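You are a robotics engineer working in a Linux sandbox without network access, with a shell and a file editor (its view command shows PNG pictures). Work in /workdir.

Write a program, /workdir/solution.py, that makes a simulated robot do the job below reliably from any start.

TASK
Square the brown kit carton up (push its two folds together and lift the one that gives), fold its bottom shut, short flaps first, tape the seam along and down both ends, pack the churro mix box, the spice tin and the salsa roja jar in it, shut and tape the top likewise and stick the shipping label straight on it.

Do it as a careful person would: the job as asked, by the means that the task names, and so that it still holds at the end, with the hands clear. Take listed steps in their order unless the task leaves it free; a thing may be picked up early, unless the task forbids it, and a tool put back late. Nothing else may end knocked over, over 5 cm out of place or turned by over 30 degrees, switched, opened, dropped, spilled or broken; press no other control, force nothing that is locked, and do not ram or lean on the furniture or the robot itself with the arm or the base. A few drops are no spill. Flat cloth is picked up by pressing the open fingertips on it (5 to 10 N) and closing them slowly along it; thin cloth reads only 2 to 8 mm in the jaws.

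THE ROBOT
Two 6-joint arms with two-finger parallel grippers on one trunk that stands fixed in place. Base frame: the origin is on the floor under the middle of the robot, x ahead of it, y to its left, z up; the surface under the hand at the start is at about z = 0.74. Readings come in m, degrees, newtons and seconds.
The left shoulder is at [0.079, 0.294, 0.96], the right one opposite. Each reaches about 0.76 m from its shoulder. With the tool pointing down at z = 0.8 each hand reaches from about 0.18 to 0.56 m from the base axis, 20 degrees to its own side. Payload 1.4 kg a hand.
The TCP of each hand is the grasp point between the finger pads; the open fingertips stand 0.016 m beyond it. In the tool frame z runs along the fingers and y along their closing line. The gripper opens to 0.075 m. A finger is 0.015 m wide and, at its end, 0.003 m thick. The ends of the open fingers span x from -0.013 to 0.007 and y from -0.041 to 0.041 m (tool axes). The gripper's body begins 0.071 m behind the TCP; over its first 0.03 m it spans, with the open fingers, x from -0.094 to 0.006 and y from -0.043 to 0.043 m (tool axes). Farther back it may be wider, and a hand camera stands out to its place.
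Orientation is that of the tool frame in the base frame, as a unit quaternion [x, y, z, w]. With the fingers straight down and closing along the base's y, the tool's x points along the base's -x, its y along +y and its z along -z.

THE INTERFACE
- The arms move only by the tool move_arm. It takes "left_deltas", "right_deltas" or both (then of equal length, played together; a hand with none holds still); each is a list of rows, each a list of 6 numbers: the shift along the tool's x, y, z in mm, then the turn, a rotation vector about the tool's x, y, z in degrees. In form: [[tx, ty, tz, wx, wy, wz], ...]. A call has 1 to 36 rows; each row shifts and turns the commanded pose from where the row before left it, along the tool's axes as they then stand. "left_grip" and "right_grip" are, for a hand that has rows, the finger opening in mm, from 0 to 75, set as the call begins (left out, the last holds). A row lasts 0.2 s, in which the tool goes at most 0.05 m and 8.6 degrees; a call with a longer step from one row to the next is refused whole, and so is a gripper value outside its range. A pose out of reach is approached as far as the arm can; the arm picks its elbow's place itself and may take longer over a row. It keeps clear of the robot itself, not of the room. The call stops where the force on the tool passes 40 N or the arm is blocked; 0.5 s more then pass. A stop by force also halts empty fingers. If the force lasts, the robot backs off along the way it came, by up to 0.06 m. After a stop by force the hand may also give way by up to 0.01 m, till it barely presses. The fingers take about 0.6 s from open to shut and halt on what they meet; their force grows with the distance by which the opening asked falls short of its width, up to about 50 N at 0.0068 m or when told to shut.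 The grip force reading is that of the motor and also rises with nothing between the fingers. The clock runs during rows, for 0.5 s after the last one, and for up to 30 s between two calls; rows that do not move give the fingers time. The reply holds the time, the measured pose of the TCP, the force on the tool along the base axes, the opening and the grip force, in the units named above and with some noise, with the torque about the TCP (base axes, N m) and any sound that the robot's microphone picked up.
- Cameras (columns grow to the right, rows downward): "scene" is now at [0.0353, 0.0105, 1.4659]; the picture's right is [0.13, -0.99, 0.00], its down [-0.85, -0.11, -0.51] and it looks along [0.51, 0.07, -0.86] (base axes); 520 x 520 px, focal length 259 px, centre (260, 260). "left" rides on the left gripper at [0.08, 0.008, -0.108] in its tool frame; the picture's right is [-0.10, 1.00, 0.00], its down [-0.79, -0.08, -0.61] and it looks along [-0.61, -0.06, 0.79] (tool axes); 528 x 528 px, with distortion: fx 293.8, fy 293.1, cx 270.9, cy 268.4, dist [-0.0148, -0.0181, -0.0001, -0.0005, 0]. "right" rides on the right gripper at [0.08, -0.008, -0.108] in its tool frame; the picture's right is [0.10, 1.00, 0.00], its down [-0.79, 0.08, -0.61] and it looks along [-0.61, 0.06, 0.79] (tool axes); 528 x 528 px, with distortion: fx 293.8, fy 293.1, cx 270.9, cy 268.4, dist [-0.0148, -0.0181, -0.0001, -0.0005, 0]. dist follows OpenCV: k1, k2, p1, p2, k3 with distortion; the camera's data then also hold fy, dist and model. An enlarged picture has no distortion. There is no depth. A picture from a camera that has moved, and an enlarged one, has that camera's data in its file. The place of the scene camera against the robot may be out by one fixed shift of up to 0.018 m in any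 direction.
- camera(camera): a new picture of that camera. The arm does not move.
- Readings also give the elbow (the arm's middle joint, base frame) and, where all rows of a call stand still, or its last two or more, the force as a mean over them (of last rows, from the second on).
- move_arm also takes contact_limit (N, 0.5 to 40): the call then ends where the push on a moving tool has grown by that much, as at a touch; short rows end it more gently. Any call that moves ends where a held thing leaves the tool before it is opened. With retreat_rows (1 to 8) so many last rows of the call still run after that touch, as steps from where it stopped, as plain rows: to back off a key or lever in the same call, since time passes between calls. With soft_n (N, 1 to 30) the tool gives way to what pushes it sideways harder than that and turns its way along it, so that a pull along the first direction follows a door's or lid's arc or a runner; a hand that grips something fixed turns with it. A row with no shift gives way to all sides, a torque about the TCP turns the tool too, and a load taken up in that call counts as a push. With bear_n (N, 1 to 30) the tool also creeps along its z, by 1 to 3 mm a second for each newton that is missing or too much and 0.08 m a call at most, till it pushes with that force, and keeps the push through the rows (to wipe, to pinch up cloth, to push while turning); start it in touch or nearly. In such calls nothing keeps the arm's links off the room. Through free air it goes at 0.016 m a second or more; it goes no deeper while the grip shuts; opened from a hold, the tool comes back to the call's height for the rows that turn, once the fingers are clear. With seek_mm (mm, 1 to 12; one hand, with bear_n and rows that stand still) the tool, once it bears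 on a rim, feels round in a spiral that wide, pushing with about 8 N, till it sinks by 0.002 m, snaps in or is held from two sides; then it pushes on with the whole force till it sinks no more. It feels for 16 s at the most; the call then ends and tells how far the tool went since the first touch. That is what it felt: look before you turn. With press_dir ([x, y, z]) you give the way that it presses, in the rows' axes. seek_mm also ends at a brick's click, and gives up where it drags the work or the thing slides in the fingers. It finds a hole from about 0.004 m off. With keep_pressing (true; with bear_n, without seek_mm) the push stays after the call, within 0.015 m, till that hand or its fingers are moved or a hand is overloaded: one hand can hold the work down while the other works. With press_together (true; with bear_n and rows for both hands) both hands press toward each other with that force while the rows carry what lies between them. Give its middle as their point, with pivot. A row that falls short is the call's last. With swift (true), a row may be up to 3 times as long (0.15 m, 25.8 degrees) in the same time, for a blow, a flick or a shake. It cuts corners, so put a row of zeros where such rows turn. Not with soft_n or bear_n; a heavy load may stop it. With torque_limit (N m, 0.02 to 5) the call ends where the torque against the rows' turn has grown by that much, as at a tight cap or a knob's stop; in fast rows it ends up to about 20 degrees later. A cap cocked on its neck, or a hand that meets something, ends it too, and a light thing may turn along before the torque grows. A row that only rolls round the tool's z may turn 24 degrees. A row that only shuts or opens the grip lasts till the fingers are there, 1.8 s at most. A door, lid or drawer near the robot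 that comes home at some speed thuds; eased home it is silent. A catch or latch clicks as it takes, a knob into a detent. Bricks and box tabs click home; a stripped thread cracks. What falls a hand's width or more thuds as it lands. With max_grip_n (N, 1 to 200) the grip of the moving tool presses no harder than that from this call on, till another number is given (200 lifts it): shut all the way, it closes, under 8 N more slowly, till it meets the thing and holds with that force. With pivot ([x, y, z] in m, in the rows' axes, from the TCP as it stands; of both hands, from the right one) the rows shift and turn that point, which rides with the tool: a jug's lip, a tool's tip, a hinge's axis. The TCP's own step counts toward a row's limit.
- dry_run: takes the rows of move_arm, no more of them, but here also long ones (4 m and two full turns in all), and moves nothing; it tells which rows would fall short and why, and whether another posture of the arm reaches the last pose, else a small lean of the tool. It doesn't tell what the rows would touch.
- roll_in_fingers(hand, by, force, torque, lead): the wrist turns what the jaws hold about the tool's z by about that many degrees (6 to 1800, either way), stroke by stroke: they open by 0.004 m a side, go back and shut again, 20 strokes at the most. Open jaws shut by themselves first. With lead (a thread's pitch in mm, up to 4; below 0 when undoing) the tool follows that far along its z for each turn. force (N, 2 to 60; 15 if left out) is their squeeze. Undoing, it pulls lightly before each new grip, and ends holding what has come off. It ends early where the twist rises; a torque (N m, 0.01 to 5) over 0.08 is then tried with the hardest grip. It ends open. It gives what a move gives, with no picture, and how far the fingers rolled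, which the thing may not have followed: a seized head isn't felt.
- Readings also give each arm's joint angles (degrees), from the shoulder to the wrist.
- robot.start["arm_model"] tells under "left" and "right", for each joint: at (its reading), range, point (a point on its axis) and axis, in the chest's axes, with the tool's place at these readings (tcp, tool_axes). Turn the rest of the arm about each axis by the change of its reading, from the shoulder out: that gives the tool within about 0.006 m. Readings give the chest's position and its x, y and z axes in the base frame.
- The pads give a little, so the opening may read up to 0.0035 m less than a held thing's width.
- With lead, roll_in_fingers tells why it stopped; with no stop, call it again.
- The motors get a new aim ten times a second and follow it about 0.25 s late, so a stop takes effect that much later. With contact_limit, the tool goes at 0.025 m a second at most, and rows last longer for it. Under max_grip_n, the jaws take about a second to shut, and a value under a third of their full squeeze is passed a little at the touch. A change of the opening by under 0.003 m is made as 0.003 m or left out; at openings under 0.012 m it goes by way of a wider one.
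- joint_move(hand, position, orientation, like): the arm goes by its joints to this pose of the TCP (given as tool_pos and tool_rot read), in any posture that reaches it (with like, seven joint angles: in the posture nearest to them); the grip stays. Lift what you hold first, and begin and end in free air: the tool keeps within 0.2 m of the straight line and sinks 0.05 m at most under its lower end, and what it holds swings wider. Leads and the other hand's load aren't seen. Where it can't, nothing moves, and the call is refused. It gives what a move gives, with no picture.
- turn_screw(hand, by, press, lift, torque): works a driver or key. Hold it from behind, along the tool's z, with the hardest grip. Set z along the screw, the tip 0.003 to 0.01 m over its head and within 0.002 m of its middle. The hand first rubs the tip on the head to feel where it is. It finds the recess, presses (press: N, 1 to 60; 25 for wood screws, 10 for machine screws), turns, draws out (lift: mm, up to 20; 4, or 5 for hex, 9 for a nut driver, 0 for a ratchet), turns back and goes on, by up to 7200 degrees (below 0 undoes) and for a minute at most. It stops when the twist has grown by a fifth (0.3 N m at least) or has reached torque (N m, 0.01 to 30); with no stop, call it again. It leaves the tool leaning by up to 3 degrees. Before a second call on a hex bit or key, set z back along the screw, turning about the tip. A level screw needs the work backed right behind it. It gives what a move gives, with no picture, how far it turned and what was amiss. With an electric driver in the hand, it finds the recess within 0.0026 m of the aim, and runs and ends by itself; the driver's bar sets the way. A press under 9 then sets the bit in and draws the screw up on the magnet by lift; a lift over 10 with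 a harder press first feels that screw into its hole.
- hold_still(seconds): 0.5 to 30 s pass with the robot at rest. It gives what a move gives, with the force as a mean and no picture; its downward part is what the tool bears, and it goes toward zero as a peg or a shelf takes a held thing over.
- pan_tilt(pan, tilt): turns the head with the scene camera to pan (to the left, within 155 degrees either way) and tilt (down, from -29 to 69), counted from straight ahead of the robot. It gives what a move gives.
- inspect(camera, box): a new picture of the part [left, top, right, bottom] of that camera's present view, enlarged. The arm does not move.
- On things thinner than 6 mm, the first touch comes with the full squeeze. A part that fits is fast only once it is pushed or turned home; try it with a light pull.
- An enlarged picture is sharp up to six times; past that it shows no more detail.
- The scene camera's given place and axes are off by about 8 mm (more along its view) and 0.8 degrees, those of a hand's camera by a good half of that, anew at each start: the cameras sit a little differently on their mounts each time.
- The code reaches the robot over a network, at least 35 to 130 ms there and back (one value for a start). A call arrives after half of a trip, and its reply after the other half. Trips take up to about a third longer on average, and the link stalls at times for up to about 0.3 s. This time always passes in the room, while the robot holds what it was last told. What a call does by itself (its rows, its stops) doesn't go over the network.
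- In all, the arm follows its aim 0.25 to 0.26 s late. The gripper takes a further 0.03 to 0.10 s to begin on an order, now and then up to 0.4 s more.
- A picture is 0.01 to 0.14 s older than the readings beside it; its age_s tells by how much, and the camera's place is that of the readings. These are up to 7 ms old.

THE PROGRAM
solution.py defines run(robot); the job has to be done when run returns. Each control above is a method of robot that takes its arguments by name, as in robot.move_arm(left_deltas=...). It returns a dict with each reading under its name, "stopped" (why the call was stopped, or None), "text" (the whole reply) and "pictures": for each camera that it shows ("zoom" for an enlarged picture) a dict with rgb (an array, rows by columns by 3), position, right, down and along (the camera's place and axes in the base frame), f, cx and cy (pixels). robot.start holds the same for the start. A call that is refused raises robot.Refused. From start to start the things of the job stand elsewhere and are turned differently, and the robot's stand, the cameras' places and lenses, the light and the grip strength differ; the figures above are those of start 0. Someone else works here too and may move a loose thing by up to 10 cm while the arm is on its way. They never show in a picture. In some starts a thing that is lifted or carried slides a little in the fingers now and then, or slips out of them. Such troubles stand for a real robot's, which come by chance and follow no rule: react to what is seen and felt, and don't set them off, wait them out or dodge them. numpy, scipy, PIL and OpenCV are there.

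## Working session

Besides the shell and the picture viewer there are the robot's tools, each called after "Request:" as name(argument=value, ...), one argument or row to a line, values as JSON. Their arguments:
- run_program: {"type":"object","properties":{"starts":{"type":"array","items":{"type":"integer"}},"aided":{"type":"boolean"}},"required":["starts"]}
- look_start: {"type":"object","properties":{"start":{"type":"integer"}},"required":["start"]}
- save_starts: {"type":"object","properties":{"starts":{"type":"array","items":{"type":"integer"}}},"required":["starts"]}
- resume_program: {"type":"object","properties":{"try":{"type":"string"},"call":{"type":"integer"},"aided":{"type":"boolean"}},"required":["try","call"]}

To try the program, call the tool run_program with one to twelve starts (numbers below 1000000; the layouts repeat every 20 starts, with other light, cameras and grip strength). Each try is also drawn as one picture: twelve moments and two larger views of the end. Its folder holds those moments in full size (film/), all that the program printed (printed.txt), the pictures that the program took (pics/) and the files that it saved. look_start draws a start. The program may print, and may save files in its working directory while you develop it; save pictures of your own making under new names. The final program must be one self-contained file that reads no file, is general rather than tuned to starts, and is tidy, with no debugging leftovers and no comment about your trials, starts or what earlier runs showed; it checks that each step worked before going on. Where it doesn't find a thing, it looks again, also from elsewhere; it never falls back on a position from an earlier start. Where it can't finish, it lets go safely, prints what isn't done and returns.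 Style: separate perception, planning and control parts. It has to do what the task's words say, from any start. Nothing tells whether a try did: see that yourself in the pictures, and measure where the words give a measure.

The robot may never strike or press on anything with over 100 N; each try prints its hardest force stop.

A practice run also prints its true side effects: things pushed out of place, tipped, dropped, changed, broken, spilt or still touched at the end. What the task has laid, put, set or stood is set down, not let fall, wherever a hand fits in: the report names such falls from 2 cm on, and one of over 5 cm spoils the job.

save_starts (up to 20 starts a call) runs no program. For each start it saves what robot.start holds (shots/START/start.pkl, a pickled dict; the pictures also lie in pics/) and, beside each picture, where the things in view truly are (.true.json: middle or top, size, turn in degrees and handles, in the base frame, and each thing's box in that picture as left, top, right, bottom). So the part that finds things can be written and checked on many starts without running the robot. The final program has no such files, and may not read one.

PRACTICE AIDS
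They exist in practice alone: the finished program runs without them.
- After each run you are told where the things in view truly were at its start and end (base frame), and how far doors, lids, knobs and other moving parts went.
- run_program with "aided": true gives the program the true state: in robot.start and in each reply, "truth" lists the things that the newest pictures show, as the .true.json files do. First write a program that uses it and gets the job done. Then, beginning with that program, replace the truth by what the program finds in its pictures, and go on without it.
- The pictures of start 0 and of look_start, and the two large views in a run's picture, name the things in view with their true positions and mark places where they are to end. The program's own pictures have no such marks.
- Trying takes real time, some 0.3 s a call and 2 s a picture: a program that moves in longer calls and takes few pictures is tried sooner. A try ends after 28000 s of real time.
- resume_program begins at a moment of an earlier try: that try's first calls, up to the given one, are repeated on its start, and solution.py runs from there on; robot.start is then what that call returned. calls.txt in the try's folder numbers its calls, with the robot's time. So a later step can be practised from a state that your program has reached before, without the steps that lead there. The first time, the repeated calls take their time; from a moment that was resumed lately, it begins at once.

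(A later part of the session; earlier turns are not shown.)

```bash
cd /workdir && cat src/54_carton.py src/58_places.py
```

```text
# ======================================================================================
# Planning: strokes on the carton
# ======================================================================================

SKID = .006  # so far open, the right hand's lower finger rides on the table and the upper one meets the fold
FOLD_TIPS = {LEFT: fingertip(0, -1), RIGHT: fingertip(SKID, 1)}
SQUEEZE, CARTON_WEIGHT = 10., .9


def poses_of(aims):
    return np.array([aim.T for aim in aims])


def fold_aim(carton, hand, style, along, up, force=(0, 0), lean=51):
    """A fingertip at a place in the carton's cross-section."""
    tilt, skew = style
    R = rot(Z, skew) @ rot(X, tilt) @ frame(SIDE[hand] * sin(lean) * X - cos(lean) * Z, -Y)
    return Aim(carton.ground @ placed(R, FOLD_TIPS[hand], np.array([along, 0, up])),
               carton.ground[:3, :3] @ [force[0], 0, force[1]], FOLD_TIPS[hand])


def raising(carton, styles, corner, push, slack=0.):
    """Both hands on the two folds at this corner angle, pushed toward each other."""
    fold = np.array([LENGTH / 2, BOARD]) + (BREADTH + slack) * np.array([cos(corner), sin(corner)])
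    force = push * unit(fold + [LENGTH / 2, 0])
    lean = np.interp(corner, [50, 100], [51, 62])
    return {LEFT: fold_aim(carton, LEFT, styles[LEFT], -LENGTH / 2 - slack, .002, (force[0], -3), lean),
            RIGHT: fold_aim(carton, RIGHT, styles[RIGHT], *fold, -force)}


def skidding(carton, styles, off, up, push=0., press=0.):
    """Both hands beside the folds of the flat carton."""
    return {LEFT: fold_aim(carton, LEFT, styles[LEFT], -LENGTH / 2 - off, .002 + up, (push, -press)),
            RIGHT: fold_aim(carton, RIGHT, styles[RIGHT], LENGTH / 2 + BREADTH + off, .007 + up, (-push, -press))}


def squaring_strokes(carton, styles):
    steps = [skidding(carton, styles, .02, up) for up in (.04, 0)] + [raising(carton, styles, c, 0) for c in (30, 70, 100, 135)]
    return {hand: poses_of([step[hand] for step in steps]) for hand in HANDS}


def plan_squaring(places, table, solids):
    """For each place of the flat carton: each hand's tilt and skew for squaring it there, and a score."""
    styles = {LEFT: [(tilt, skew) for tilt in (0, 10, 20) for skew in (-15, 0, 15)], RIGHT: [(0, skew) for skew in (-25, -12, 0)]}
    origin = Carton((0, 0, 0), corner=FLAT)
    strokes = {hand: np.array([squaring_strokes(origin, dict.fromkeys(HANDS, style))[hand] for style in styles[hand]])
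               for hand in HANDS}
    dislikes = {hand: np.abs(np.array(styles[hand]) - [10 * (hand == LEFT), 0]).sum(1) / 100 for hand in HANDS}
    outline = surface_points(origin.faces())
    for place in places:
        T = planar(*place, 0)
        if min(apply(T, [[-.14, 0, 0], [.29, 0, 0]])[:, 0]) < table[0] + .04 or clearance(apply(T, outline), .008, solids[1:]) < 0:
            yield None, -9
        else:
            scores = {hand: graded(merit(hand, T @ strokes[hand], hand_balls(0), solids, .005), dislikes[hand]) for hand in HANDS}
            yield {hand: styles[hand][scores[hand].argmax()] for hand in HANDS}, sum(s.max() for s in scores.values())


def attitudes(directions, rolls=range(0, 360, 30)):
    return np.array([frame(z, Z + .01 * Y) @ rot(Z, roll) for z in directions for roll in rolls])


def cone(axis, angles):
    """Directions at these angles from an axis."""
    axes = frame(axis, np.array([.3, .5, .8]))
    return [axes @ (sin(a) * heading(b) + cos(a) * Z) for a in angles for b in np.arange(0, 360, min(360, 15 / (sin(a) + .01)))]


def touching(hand, strokes, boards, solids, width=0.):
    """The merit of strokes (n, steps, 4, 4) in which only the tips may touch each step's boards."""
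    balls = hand_balls(width)
    merits = merit(hand, strokes, balls, solids, .012)
    away = np.linalg.norm(balls[:, None, :3] - [fingertip(width, finger) for finger in (-1, 1)], axis=-1).min(1)
    body = np.c_[balls[:, :3], balls[:, 3] + np.minimum(.08 * away - .002, .004)][away > .012]
    for k, step in enumerate(boards):
        keep = merits > 0
        middles, radii = arm_balls(hand, inverse(hand, strokes[keep, k])[0], body)
        merits[keep] = np.minimum(merits[keep], .6 + clearance(middles, radii, step) / .008)
    return merits


def at_tips(axes, points, tip=fingertip()):
    """Tool poses (n, steps, 4, 4) with axes (n, steps or 1, 3, 3) that have the tip at the points (steps, 3)."""
    axes = np.broadcast_to(axes, (len(axes), len(points), 3, 3))
    poses = np.broadcast_to(np.eye(4), axes.shape[:2] + (4, 4)).copy()
    poses[..., :3, :3], poses[..., :3, 3] = axes, points - axes @ tip
    return poses


def approached(strokes, shifts, steps=(0,)):
    """Strokes (n, steps, 4, 4) followed by the poses from which they are begun or to which they are left."""
    extra = strokes[:, steps].copy()
    extra[..., :3, 3] += shifts
    return np.concatenate([strokes, extra], 1)


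def graded(merits, dislikes):
    return np.where(merits > 0, merits - dislikes, -9)


def pick(strokes, merits, dislikes):
    scores = graded(merits, dislikes)
    return strokes[scores.argmax()], scores.max()


def pick_pair(strokes, scores, balls, enough=.03):
    """The best stroke of each hand among those in which the two arms keep apart, step by step."""
    best, bodies = {}, {}
    for hand in HANDS:
        usable = np.flatnonzero(scores[hand] > -9)
        if not len(usable):
            return None, -9
        middles, radii = arm_balls(hand, inverse(hand, strokes[hand][usable])[0], balls[hand])
        intrusion = (radii - SIDE[hand] * middles[..., 1]).max(-1).mean(-1)
        chosen = np.union1d(*(np.argsort(weight * intrusion - scores[hand][usable])[:12] for weight in (0, 25)))
        best[hand], bodies[hand] = usable[chosen], (middles[chosen], radii)
    room = np.array([apart((middles, bodies[LEFT][1]), bodies[RIGHT]).min(-1) for middles in bodies[LEFT][0]])
    joint = graded(np.minimum(1.5 * room / enough - .5, 1), 1 - (scores[LEFT][best[LEFT], None] + scores[RIGHT][best[RIGHT]]) / 2)
    chosen = np.unravel_index(joint.argmax(), joint.shape)
    return {hand: strokes[hand][best[hand][k]] for hand, k in zip(HANDS, chosen)}, joint.max()


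PAD_SLANTS = [(0, 0)] + [(r * cos(a), r * sin(a)) for r in (7, 14) for a in range(0, 360, 45)]  # up to here the rubber meets a board
BARE_SLANTS = [(r * cos(a), r * sin(a)) for r in (28, 42, 55) for a in range(0, 360, 45)]


def slanted(normal, slants, rolls=range(0, 360, 30)):
    """Tool axes that lean from a board's inward normal by these angles toward the tool's x and y, and how far they lean."""
    leans = np.array([turn([y, -x, 0]) for x, y in slants])
    return (attitudes([normal], rolls)[:, None] @ leans).reshape(-1, 3, 3), np.tile(np.linalg.norm(slants, axis=1), len(rolls))


def plan_sliding(start, goal, table, solids):
    """Fingertips pressed on the flat carton along its way, and their opening: both hands steer it, or else the right one draws it."""
    path = np.array([planar(*place, TABLE) for place in np.linspace(start.place, goal.place, 4)])

    def presses(hand, alongs, slants, width):
        axes, leans = slanted(-Z, slants)
        spots = np.array([(x, y, .009 + .02 * max(x, 0)) for x in alongs for y in (0, -.035, -.075)])
        strokes = np.concatenate([path @ at_tips(axes[:, None], spot[None]) for spot in spots])
        merits = merit(hand, approached(strokes, .03 * Z), hand_balls(width), solids, .012) * (strokes[..., 0, 3].min(1) > table[0] + .03)
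        return strokes, graded(merits, np.tile(leans / 50, len(spots)) + np.repeat(3 * np.abs(spots - [alongs[0], 0, 0]).sum(1), len(axes)))

    if abs(goal.place[2] - start.place[2]) > 5:
        strokes, scores = {}, {}
        for hand, alongs in ((LEFT, (-.06, -.085, -.02)), (RIGHT, (.17, .22))):
            strokes[hand], scores[hand] = presses(hand, alongs, PAD_SLANTS, 0)
        poses, score = pick_pair(strokes, scores, dict.fromkeys(HANDS, hand_balls(0)))
        if score > -9:
            return (poses, 0), score
    strokes, scores = presses(RIGHT, (.075, .03, .12), [(0, 0), (8, 0), (15, 0), (-12, 0)], OPEN)
    return ({RIGHT: strokes[scores.argmax()]}, OPEN), scores.max()


def turning_path(start, goal, angle, lift):
    """Poses of the carton as it is lifted, rolled about its length and set down."""
    corners = apply(inv(start.T), start.faces().reshape(-1, 3))
    path = [start.T]
    for t in np.linspace(0, 1, 2 + max(1, abs(angle) // 22)):
        place = start.place + (goal.place - start.place) * t
        middle = start.T[:3, 3] + (goal.T[:3, 3] - start.T[:3, 3]) * t
        R = rot(Z, place[2] - start.place[2]) @ start.T[:3, :3] @ rot(X, angle * t)
        path.append(pose([*middle[:2], TABLE + lift - (corners @ R[2]).min()], R))
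    return np.array(path + [pose(goal.T[:3, 3], path[-1][:3, :3])])


LEADING_GAP = .07  # of the fingers round a flap


def plan_flap_grip(carton, end, wall, path, bends, solids):
    """A hand that holds a flap, bent out by these angles along the carton's path: its poses, then those to come from and to leave to."""
    side = rot(Y, 180 - 90 * WALLS.index(wall))
    crease = side @ ([0, end * LONG_HINGE, (BREADTH + BOARD) / 2] if wall in LONG else [0, end * SHORT_HINGE, (LENGTH + BOARD) / 2])
    flaps = path @ np.array([pose(crease, side @ rot(X, end * bend)) for bend in bends])
    styles = np.array(list(itertools.product((0, -.03, .03), (.04, .052), range(-60, 61, 10), (-1, 1))))
    grips = np.array([pose([along, end * out, 0], rot(Z, lean) @ frame(-end * Y, sign * X)) for along, out, lean, sign in styles])
    balls = hand_balls(LEADING_GAP)
    flap = solid(np.eye(4), [LENGTH if wall in LONG else BREADTH, 2 * FLAP, 0])
    fitting = clearance(np.array([apply(grip, balls[:, :3]) for grip in grips]), balls[:, 3], [flap]) > .007
    styles, grips = styles[fitting], grips[fitting]
    strokes = approached(flaps @ grips[:, None], .06 * end * path[[0, -1], :3, 1], (0, -1))
    others = sheets(np.delete(carton.faces(), 4 + 2 * WALLS.index(wall) + (end > 0), 0))
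    plans = []
    for hand in HANDS:
        merits = touching(hand, strokes, [others], solids, LEADING_GAP)
        crossing = np.maximum(-SIDE[hand] * apply_all(strokes[:, 0], -.2 * Z)[:, 1], 0)
        poses, score = pick(strokes, merits, np.abs(styles - [0, .04, 0, 0]) @ [6, 8, .003, 0] + 4 * crossing + .3 * (wall in SHORT))
        plans.append(((hand, poses), score))
    return max(plans, key=lambda plan: plan[1])


def plan_leading(start, goal, solids):
    """Sliding the carton by one of the flaps that stand out."""
    path = turning_path(start, goal, 0, .002)
    if start.stance == LYING:
        flaps = itertools.product([-1] * (not start.base) + [1] * bool(start.long.max() < 20), ("back", *SHORT))
    else:
        flaps = [(1, wall) for wall, angle in zip(LONG, start.long) if angle < 20]
    return max((plan_flap_grip(start, *flap, path, np.zeros(len(path)), solids) for flap in flaps),
               key=lambda plan: plan[1], default=(None, -9))


STANDING = np.array([(0, 18, 0), (20, 3, .004), (40, 0, .016), (60, 4, .018), (78, 7, .012), (78, 7, 0), (90, -4, 0)])  # roll, flap's bend, lift


def plan_standing(lying, goal, solids):
    """Rolling the carton up by the upper flap of its near end; its far lower edge is set down first."""
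    corners = apply(inv(lying.T), lying.faces().reshape(-1, 3))
    edge = np.array([0, corners[:, 1].max(), -FLANK])
    upright = pose(goal.T[:3, 3], goal.ground[:3, :3] @ rot(X, -90))
    path = []
    for roll, _, lift in STANDING:
        t = min(roll / STANDING[-2, 0], 1)
        R = rot(Z, t * (goal.place[2] - lying.place[2])) @ lying.T[:3, :3] @ rot(X, -roll)
        path.append(placed(R, edge, apply(lying.T, edge) * (1 - t) + apply(upright, edge) * t + lift * Z))
    return plan_flap_grip(lying, -1, "back", np.array(path), STANDING[:, 1], solids)


TURNING_GAPS = .07, .055, .04  # of the left fingers


def plan_turning(start, goal, angle, solids):
    """For a carton with a shut end: the left hand's two fingertips turn it, the right hand's one is its pivot."""
    path = turning_path(start, goal, angle, .015 if angle else .003)
    ends = {hand: apply_all(path, -SIDE[hand] * END * X) for hand in HANDS}
    boards = [[solid(T, [2 * END, .25, 2 * FLANK])] for T in path]
    styles = np.array(list(itertools.product([-14, -7, 0, 6, 12] + [-45, -30, 28, 40] * (not angle), range(0, 360, 15))))
    grips = np.array([rot(X, roll) @ frame(X, Z) @ rot(Y, skew) for skew, roll in styles])
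    left = at_tips(path[:, :3, :3] @ grips[:, None], ends[LEFT])
    outward = .025 * path[[0, -1], :3, 0]
    picks = [(*pick(left, touching(LEFT, approached(left, -outward, (0, -1)), boards, solids, width),
                    np.abs(styles[:, 0]) / 70 + 15 * (TURNING_GAPS[0] - width)), width) for width in TURNING_GAPS]
    left, left_score, width = max(picks, key=lambda found: found[1])
    yaws = np.array([rot(Z, azimuth(T[:3, 0])) for T in path])
    axes, leans = slanted(-X, PAD_SLANTS + BARE_SLANTS)
    right = at_tips(yaws @ axes[:, None], ends[RIGHT])
    right, right_score = pick(right, touching(RIGHT, approached(right, outward, (0, -1)), boards, solids), leans / 100)
    return ({LEFT: left, RIGHT: right}, path[:, :3, 0], width), min(left_score, right_score)


def on_flap(carton, wall, angle, radius, along=0.):
    """A point on the outside of an upper flap that is folded in by the angle, and the way to push it."""
    out = {"left": -X, "right": X, "front": Y, "back": -Y}[wall]
    hinge = out * LENGTH / 2 + (SHORT_HINGE - LONG_HINGE) * Z if wall in SHORT else out * BREADTH / 2
    normal = out * cos(angle) + Z * sin(angle)
    point = hinge + radius * (Z * cos(angle) - out * sin(angle)) + BOARD * normal + along * (Y if wall in SHORT else X)
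    return apply(carton.lid, point), -carton.lid[:3, :3] @ normal


def against_flap(carton, wall, steps, axes, along=0., width=0.):
    """Strokes (n, steps, 4, 4) whose fingers just touch a flap at each angle and radius, the ways to push,
    and how far the tips stay off the flap."""
    points, pushes = map(np.array, zip(*(on_flap(carton, wall, angle, radius, along) for angle, radius in steps)))
    radial = np.array([on_flap(carton, wall, angle, radius + 1, along)[0] for angle, radius in steps]) - points
    strokes = at_tips(axes[:, None], points)
    edges = np.einsum("nij,pj->npi", axes, finger_edges(width) - fingertip())
    off = np.where(edges @ radial.T < FLAP - np.array(steps)[:, 1], edges @ pushes.T, 0).max(1)
    strokes[..., :3, 3] -= off[..., None] * pushes
    return strokes, pushes, off


FOLDING_GAP, FLAP_RADIUS = .05, .058
BACKING = [(-25, .033), (2, .033)]  # so near its crease, a flap holds the carton against a push from the other side


def folding(*angles):
    return [(angle, FLAP_RADIUS) for angle in angles]


def plan_creasing(carton, solids):
    """Each hand straddles its short flap and backs or folds it with the outer finger's rubber, on which a loose carton cannot slide askew."""
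    steps = BACKING + folding(-12, 0, 20, 40, 58, 75)
    strokes, scores, pushes = {}, {}, {}
    boards = [sheets(carton.but(short=max(angle, 0)).faces()) for angle, _ in steps]
    styles = np.array(list(itertools.product((20, 30, 40), (-15, 0, 15), (-30, -20, -10, 0, 10, 20, 30))))
    for hand in HANDS:
        points, pushes[hand] = map(np.array, zip(*(on_flap(carton, hand, *step) for step in steps)))
        axes = np.array([carton.lid[:3, :3] @ rot(Z, yaw) @ rot(Y, -SIDE[hand] * lean) @ rot(X, roll) for lean, yaw, roll in styles])
        strokes[hand] = approached(np.concatenate([at_tips((axes @ frame(-Z, side * Y))[:, None], points, fingertip(FOLDING_GAP, -side * SIDE[hand]))
                                                   for side in (-1, 1)]), .055 * Z, (0, 4))
        merits = touching(hand, strokes[hand], boards, solids, FOLDING_GAP)
        scores[hand] = graded(merits, np.tile(np.abs(styles - [30, 0, 0]) @ [.005, .02, .004], 2))
    poses, score = pick_pair(strokes, scores, dict.fromkeys(HANDS, hand_balls(FOLDING_GAP)))
    return (poses, pushes), score


CREASED = 38  # the angle at which a short flap rests after its creasing


def plan_overbending(carton, deepest, solids):
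    """Each hand bends its creased short flap far past level with its shut fingers, which may lie along it at last."""
    steps = [(0, .058), (30, .058), (58, .056), (85, .052), (108, .052), (128, .055), (deepest, .058)]
    boards = [sheets(carton.but(short=max(angle, CREASED)).faces()) for angle, _ in steps[:-2]]
    boards += 2 * [sheets(carton.faces()[[0, 2, 5, 9]])]
    styles = np.array(list(itertools.product(range(0, 24, 4), (-20, -10, 0, 10, 20), (-20, -10, 0, 10, 20))))
    strokes, scores, pushes = {}, {}, {}
    for hand in HANDS:
        axes = np.array([carton.lid[:3, :3] @ rot(X, roll) @ rot(Y, -SIDE[hand] * lean) @ frame(-Z, heading(yaw - 90))
                         for lean, yaw, roll in styles])
        strokes[hand], pushes[hand], off = against_flap(carton, hand, steps, axes, -.025)
        merits = touching(hand, strokes[hand], boards, solids)
        scores[hand] = graded(merits, np.abs(styles - [8, 0, 0]) @ [.01, .005, .008] + 60 * np.maximum(off[:, -1] - .004, 0))
    poses, score = pick_pair(strokes, scores, dict.fromkeys(HANDS, hand_balls(0)), .02)
    return (poses, pushes), score


HOLD_ALONG = -.055  # where along the seam the left hand works on the long flaps


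def right_attitudes(carton):
    """Tool axes for the right hand at the far side, and how far they are from the handiest."""
    wanted = carton.lid[:3, :3] @ unit([-.6, -.1, -1])
    axes = attitudes(cone(wanted, (0, 12, 24, 36)), range(0, 360, 20))
    return axes, 1 - axes[:, :, 2] @ wanted


def plan_far_flap(carton, solids):
    """The right fingertip creases the far long flap while the left hand grips the near one."""
    steps = folding(-20, 0, 18, 36, 52, 70, 90)
    boards = [sheets(carton.but(short=90, long=(max(angle, 0), carton.long[1])).faces()) for angle, _ in steps]
    axes, dislikes = right_attitudes(carton)
    right, pushes, off = against_flap(carton, "front", steps, axes, HOLD_ALONG + .06)
    right_scores = graded(touching(RIGHT, right, boards, solids), dislikes + 30 * off[:, 2:].max(1))
    point, push = on_flap(carton, "back", 0, .048, HOLD_ALONG)
    styles = np.array(list(itertools.product((10, 20, 30, 40), (-1, 1))))
    left = np.array([[pose(point + BOARD / 2 * push, carton.lid[:3, :3] @ rot(Y, -lean) @ frame(-Z, side * X))] for lean, side in styles])
    left_scores = graded(touching(LEFT, approached(left, .055 * Z), boards[:1], solids, NEAR_FLAP[0, 2]), np.abs(styles - [30, -1]) @ [.01, .1])
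    poses, score = pick_pair({LEFT: left[:, [0] * len(steps)], RIGHT: right}, {LEFT: left_scores, RIGHT: right_scores},
                             {LEFT: hand_balls(NEAR_FLAP[0, 2]), RIGHT: hand_balls(0)})
    return poses and (poses[LEFT][0], poses[RIGHT], pushes), score


# The near long flap's angle, and the left hand's roll about the seam and its opening.
NEAR_FLAP = np.array([(-12, 22, .06), (0, 22, .06), (18, 22, .06), (36, 18, .06), (54, 12, .058), (72, 5, .052), (90, 0, .042)])


def plan_near_flap(carton, solids):
    """One left finger shuts the near long flap and the other the creased far one; the right hand backs the far wall in line with them."""
    R = carton.lid[:3, :3]
    boards = [sheets(carton.but(short=90, long=np.maximum(angle, carton.long)).faces()) for angle in NEAR_FLAP[:4, 0]]
    points, pushes = map(np.array, zip(*(on_flap(carton, "back", angle, FLAP_RADIUS, HOLD_ALONG) for angle in NEAR_FLAP[:, 0])))
    styles = np.array(list(itertools.product((20, 30, 40), (-1, 1), (-10, 0, 10, 20))))
    left = np.array([[placed(R @ rot(X, roll) @ rot(Z, yaw) @ rot(Y, -lean) @ frame(-Z, side * X), fingertip(width, side), point)
                      for (_, roll, width), point in zip(NEAR_FLAP, points)] for lean, side, yaw in styles])
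    left_scores = graded(touching(LEFT, approached(left, .05 * Z), boards, solids, NEAR_FLAP[0, 2]),
                         np.abs(styles - [30, -1, 0]) @ [.01, .1, .005])
    axes, dislikes = right_attitudes(carton)
    edges = np.einsum("nij,pj->npi", R.T @ axes, finger_edges(0) - fingertip())
    off = np.where(edges[..., 2] < .024, -edges[..., 1], 0).max(1)
    aside = np.array([0, .012, .025])
    right = np.concatenate([at_tips(axes[:, None], apply(carton.lid, [(HOLD_ALONG + x, FLANK, -.02)])) for x in aside])
    right[:, 0, :3, 3] += np.tile(off, len(aside))[:, None] * R[:, 1]
    right = approached(right, np.array([.02 * R[:, 1], .025 * R[:, 1] + .04 * Z]), (0, 0))
    right_scores = graded(touching(RIGHT, right[:, 1:], boards[:1], solids), (dislikes + 25 * off + 15 * aside[:, None]).ravel())
    poses, score = pick_pair({LEFT: left[:, [0, 1, 2, 3, 4, 5, 6, 6]], RIGHT: right[:, [0] * 6 + [1, 2]]}, {LEFT: left_scores, RIGHT: right_scores},
                             {LEFT: hand_balls(NEAR_FLAP[0, 2]), RIGHT: hand_balls(0)}, .02)
    return poses and (poses[LEFT][:-1], pushes, poses[RIGHT][-3:]), score


def gun_pose(roller, way, elevation):
    """The upright gun with its roller at a point; at elevation 0 the handle leads along the way."""
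    u = -(way * cos(elevation) + Z * sin(elevation))
    v = Z * cos(elevation) - way * sin(elevation)
    return placed(np.c_[u, v, np.cross(u, v)], ROLLER, roller)


BEND = np.pi / 2 * ROLLER_RADIUS  # the roller's way round an edge
TAIL = END + BEND + .052  # where the tape begins and ends
FIRST_WALL, LAST_WALL = 112, 2  # the gun's elevation on the right and on the left wall
TAPING_GRASP = gun_grasp(1, -2)


def on_seam(carton, along, elevation, off=0.):
    """The gun with its roller on the tape's way, counted from the middle toward the left end, and the way to press."""
    past = abs(along) - END
    angle = 90 * np.clip(past / BEND, 0, 1)
    normal = -np.sign(along) * sin(angle) * X + cos(angle) * Z
    touch = np.array([-np.clip(along, -END, END), 0, BOARD - max(past - BEND, 0)])
    roller = apply(carton.lid, touch + (ROLLER_RADIUS + off) * normal)
    return gun_pose(roller, -carton.lid[:3, 0], elevation), -carton.lid[:3, :3] @ normal


def plan_taping(carton, solids):
    """The left hand's hold on the top while the roller is on the left wall."""
    poses = np.array([on_seam(carton, *step)[0] @ TAPING_GRASP for step in ((END + BEND, LAST_WALL, .012), (TAIL, LAST_WALL))])
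    balls = np.vstack([hand_balls(gripped_width(GUN)), thing_balls(GUN, inv(TAPING_GRASP))])
    axes = attitudes(cone(-Z, (0, 12, 24, 36, 45)))
    spots = np.array(list(itertools.product((-.03, 0, .03), (-.04, 0, .04), [BOARD])))
    holds = np.concatenate([at_tips(axes[:, None], apply(carton.lid, [spot])) for spot in spots])
    merits = touching(LEFT, approached(holds, .03 * Z), [sheets(carton.but(short=90, long=90).faces())], solids)
    middles, radii = arm_balls(RIGHT, inverse(RIGHT, poses)[0], balls)
    usable = merits > 0
    room = apart(arm_balls(LEFT, inverse(LEFT, holds[usable, 0])[0], hand_balls(0)), (middles.reshape(-1, 3), np.tile(radii, 2)))
    merits[usable] = np.minimum(merits[usable], room / .03 - .4)
    dislikes = (1 + holds[:, 0, 2, 2]) + np.repeat(2 * spots[:, 0] + .06 + 2 * np.abs(spots[:, 1]), len(axes))
    return pick(holds[:, 0], merits, dislikes)


# ======================================================================================
# Planning: where on the table each part of the job is done
# ======================================================================================

DRIFT = np.array([0, .01, -4])  # of the carton's place as it is squared


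def plan_with(plan, *arguments, solids, gun):
    """A plan that keeps off the gun if it can."""
    result, score = plan(*arguments, solids + gun)
    return result if score > .1 else plan(*arguments, solids)[0]


def standing_sweep(lying, goal, solids, gun):
    hand, poses = plan_with(plan_standing, lying, goal, solids=solids, gun=gun)
    return Swept([(hand, poses, LEADING_GAP)], [lying, goal, lying.but(place=goal.place)])


def laying_sweep(start, lying, solids, gun):
    poses, lengthwise, width = plan_with(plan_turning, start, lying, -90, solids=solids, gun=gun)
    return Swept([(hand, [shifted(T, -SIDE[hand] * off * along) for T, along in zip(poses[hand], lengthwise) for off in (0, .03)],
                   width * (hand == LEFT)) for hand in HANDS], [start, lying])


class Places:
    """The carton's places for each part of the job, and what is swept over before and after the bottom is taped."""

    def __init__(self, flat, table, solids, gun):
        front, self.flat = table[0], flat.place
        self.taping = np.array([max(.425, front + .105), -.165, -82])
        self.labelling = [self.taping, self.taping + [0, -.035, 17], self.taping + [0, -.06, 0], self.taping + [0, .08, 0]]
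        packings = [Carton((x, y, -90), ON_BOTTOM) for y in (-.035, -.06, -.01) for x in {max(x, front + .1) for x in (.4, .37)}]
        self.packing = max(packings, key=lambda carton: 5 * roominess(carton) + carton.place[0] / 100
                           + min(clearance(surface_points(carton.faces()), 0, solids[1:]), .055)).place
        self.folding = [self.taping, self.taping + [0, .07, -3], self.packing]

        def turning_over(place):
            lying = Carton(place, short=90, long=90)
            scores = plan_turning(lying.but(stance=ON_FLAPS), lying, -90, solids)[1], self.upright(lying, solids)[1]
            return min(*scores, .4) - 3 * lying.off(self.taping)

        shifts = [(0, 0, 0), (0, 0, -8), (0, .03, -4), (0, -.035, -8), (-.03, -.035, -10), (-.03, -.065, -14), (0, -.07, -12)]
        self.turning = max((np.maximum(self.taping + shift, [front + .1, -1, -180]) for shift in shifts), key=turning_over)

        def ranked(places, obstacles, cost):
            plans = [(score - 1.5 * flat.off(place) - .1 * (flat.off(place) > 0) - cost(place), np.array(place), styles, score)
                     for place, (styles, score) in zip(places, plan_squaring(places, table, obstacles))]
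            return sorted(plans, key=lambda plan: -plan[0])

        def unwieldy(place):
            return -np.mean([np.clip(self.upright(Carton(place + shift), solids)[1], -1, .5) for shift in (DRIFT, [-.015, 0, 4])])

        grid = itertools.product(np.arange(.37, .51, .03), np.arange(-.17, .02, .03), (-102, -95, -88))
        best = ranked([flat.place, *grid], solids, lambda place: 5 * max(.43 - place[0], 0) + 5 * max(place[1] + .08, 0))[:12]
        costs = {tuple(plan[1]): unwieldy(plan[1]) for plan in best}
        plans = ranked(list(costs), solids, lambda place: costs[place] + .4) + ranked(list(costs), solids + gun, costs.get)
        rank, self.squaring, styles, self.squaring_score = max(plans, key=lambda plan: plan[0])
        if rank < -3:
            raise Failure("there is no place to square the carton")
        self.early = Swept([(hand, poses, 0) for hand, poses in squaring_strokes(flat.but(place=self.squaring), styles).items()],
                           [flat.but(place=place) for place in np.linspace(flat.place, self.squaring, 5)])
        lying = Carton(self.squaring + DRIFT)
        self.early += standing_sweep(lying, self.upright(lying, solids)[0], solids, gun) + Swept(cartons=[Carton(self.taping, ON_FLAPS)])
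        self.late = self.turning_over_sweep(solids, [])

    def upright(self, lying, solids):
        """Where best to stand the lying carton on its far end, and the score for that."""
        others = [(self.packing[0], y, yaw) for y, yaw in ((-.1, -80), (-.04, -78), (-.1, -70), (-.16, -75), (-.05, -68))]
        plans = []
        for place in [self.taping if lying.loose else self.packing, *others]:
            goal = Carton(place, ON_FLAPS if lying.loose else ON_BOTTOM)
            plans.append((goal, plan_standing(lying, goal, solids)[1] - .15 * bool(plans)))
            if plans[-1][1] > .55:
                break
        return max(plans, key=lambda plan: plan[1])

    def turning_over_sweep(self, solids, gun):
        lying = Carton(self.turning, short=90, long=90)
        return (laying_sweep(lying.but(stance=ON_FLAPS), lying, solids, gun) + standing_sweep(lying, self.upright(lying, solids)[0], solids, gun)
                + Swept(cartons=[Carton(self.packing, ON_BOTTOM)]))
```

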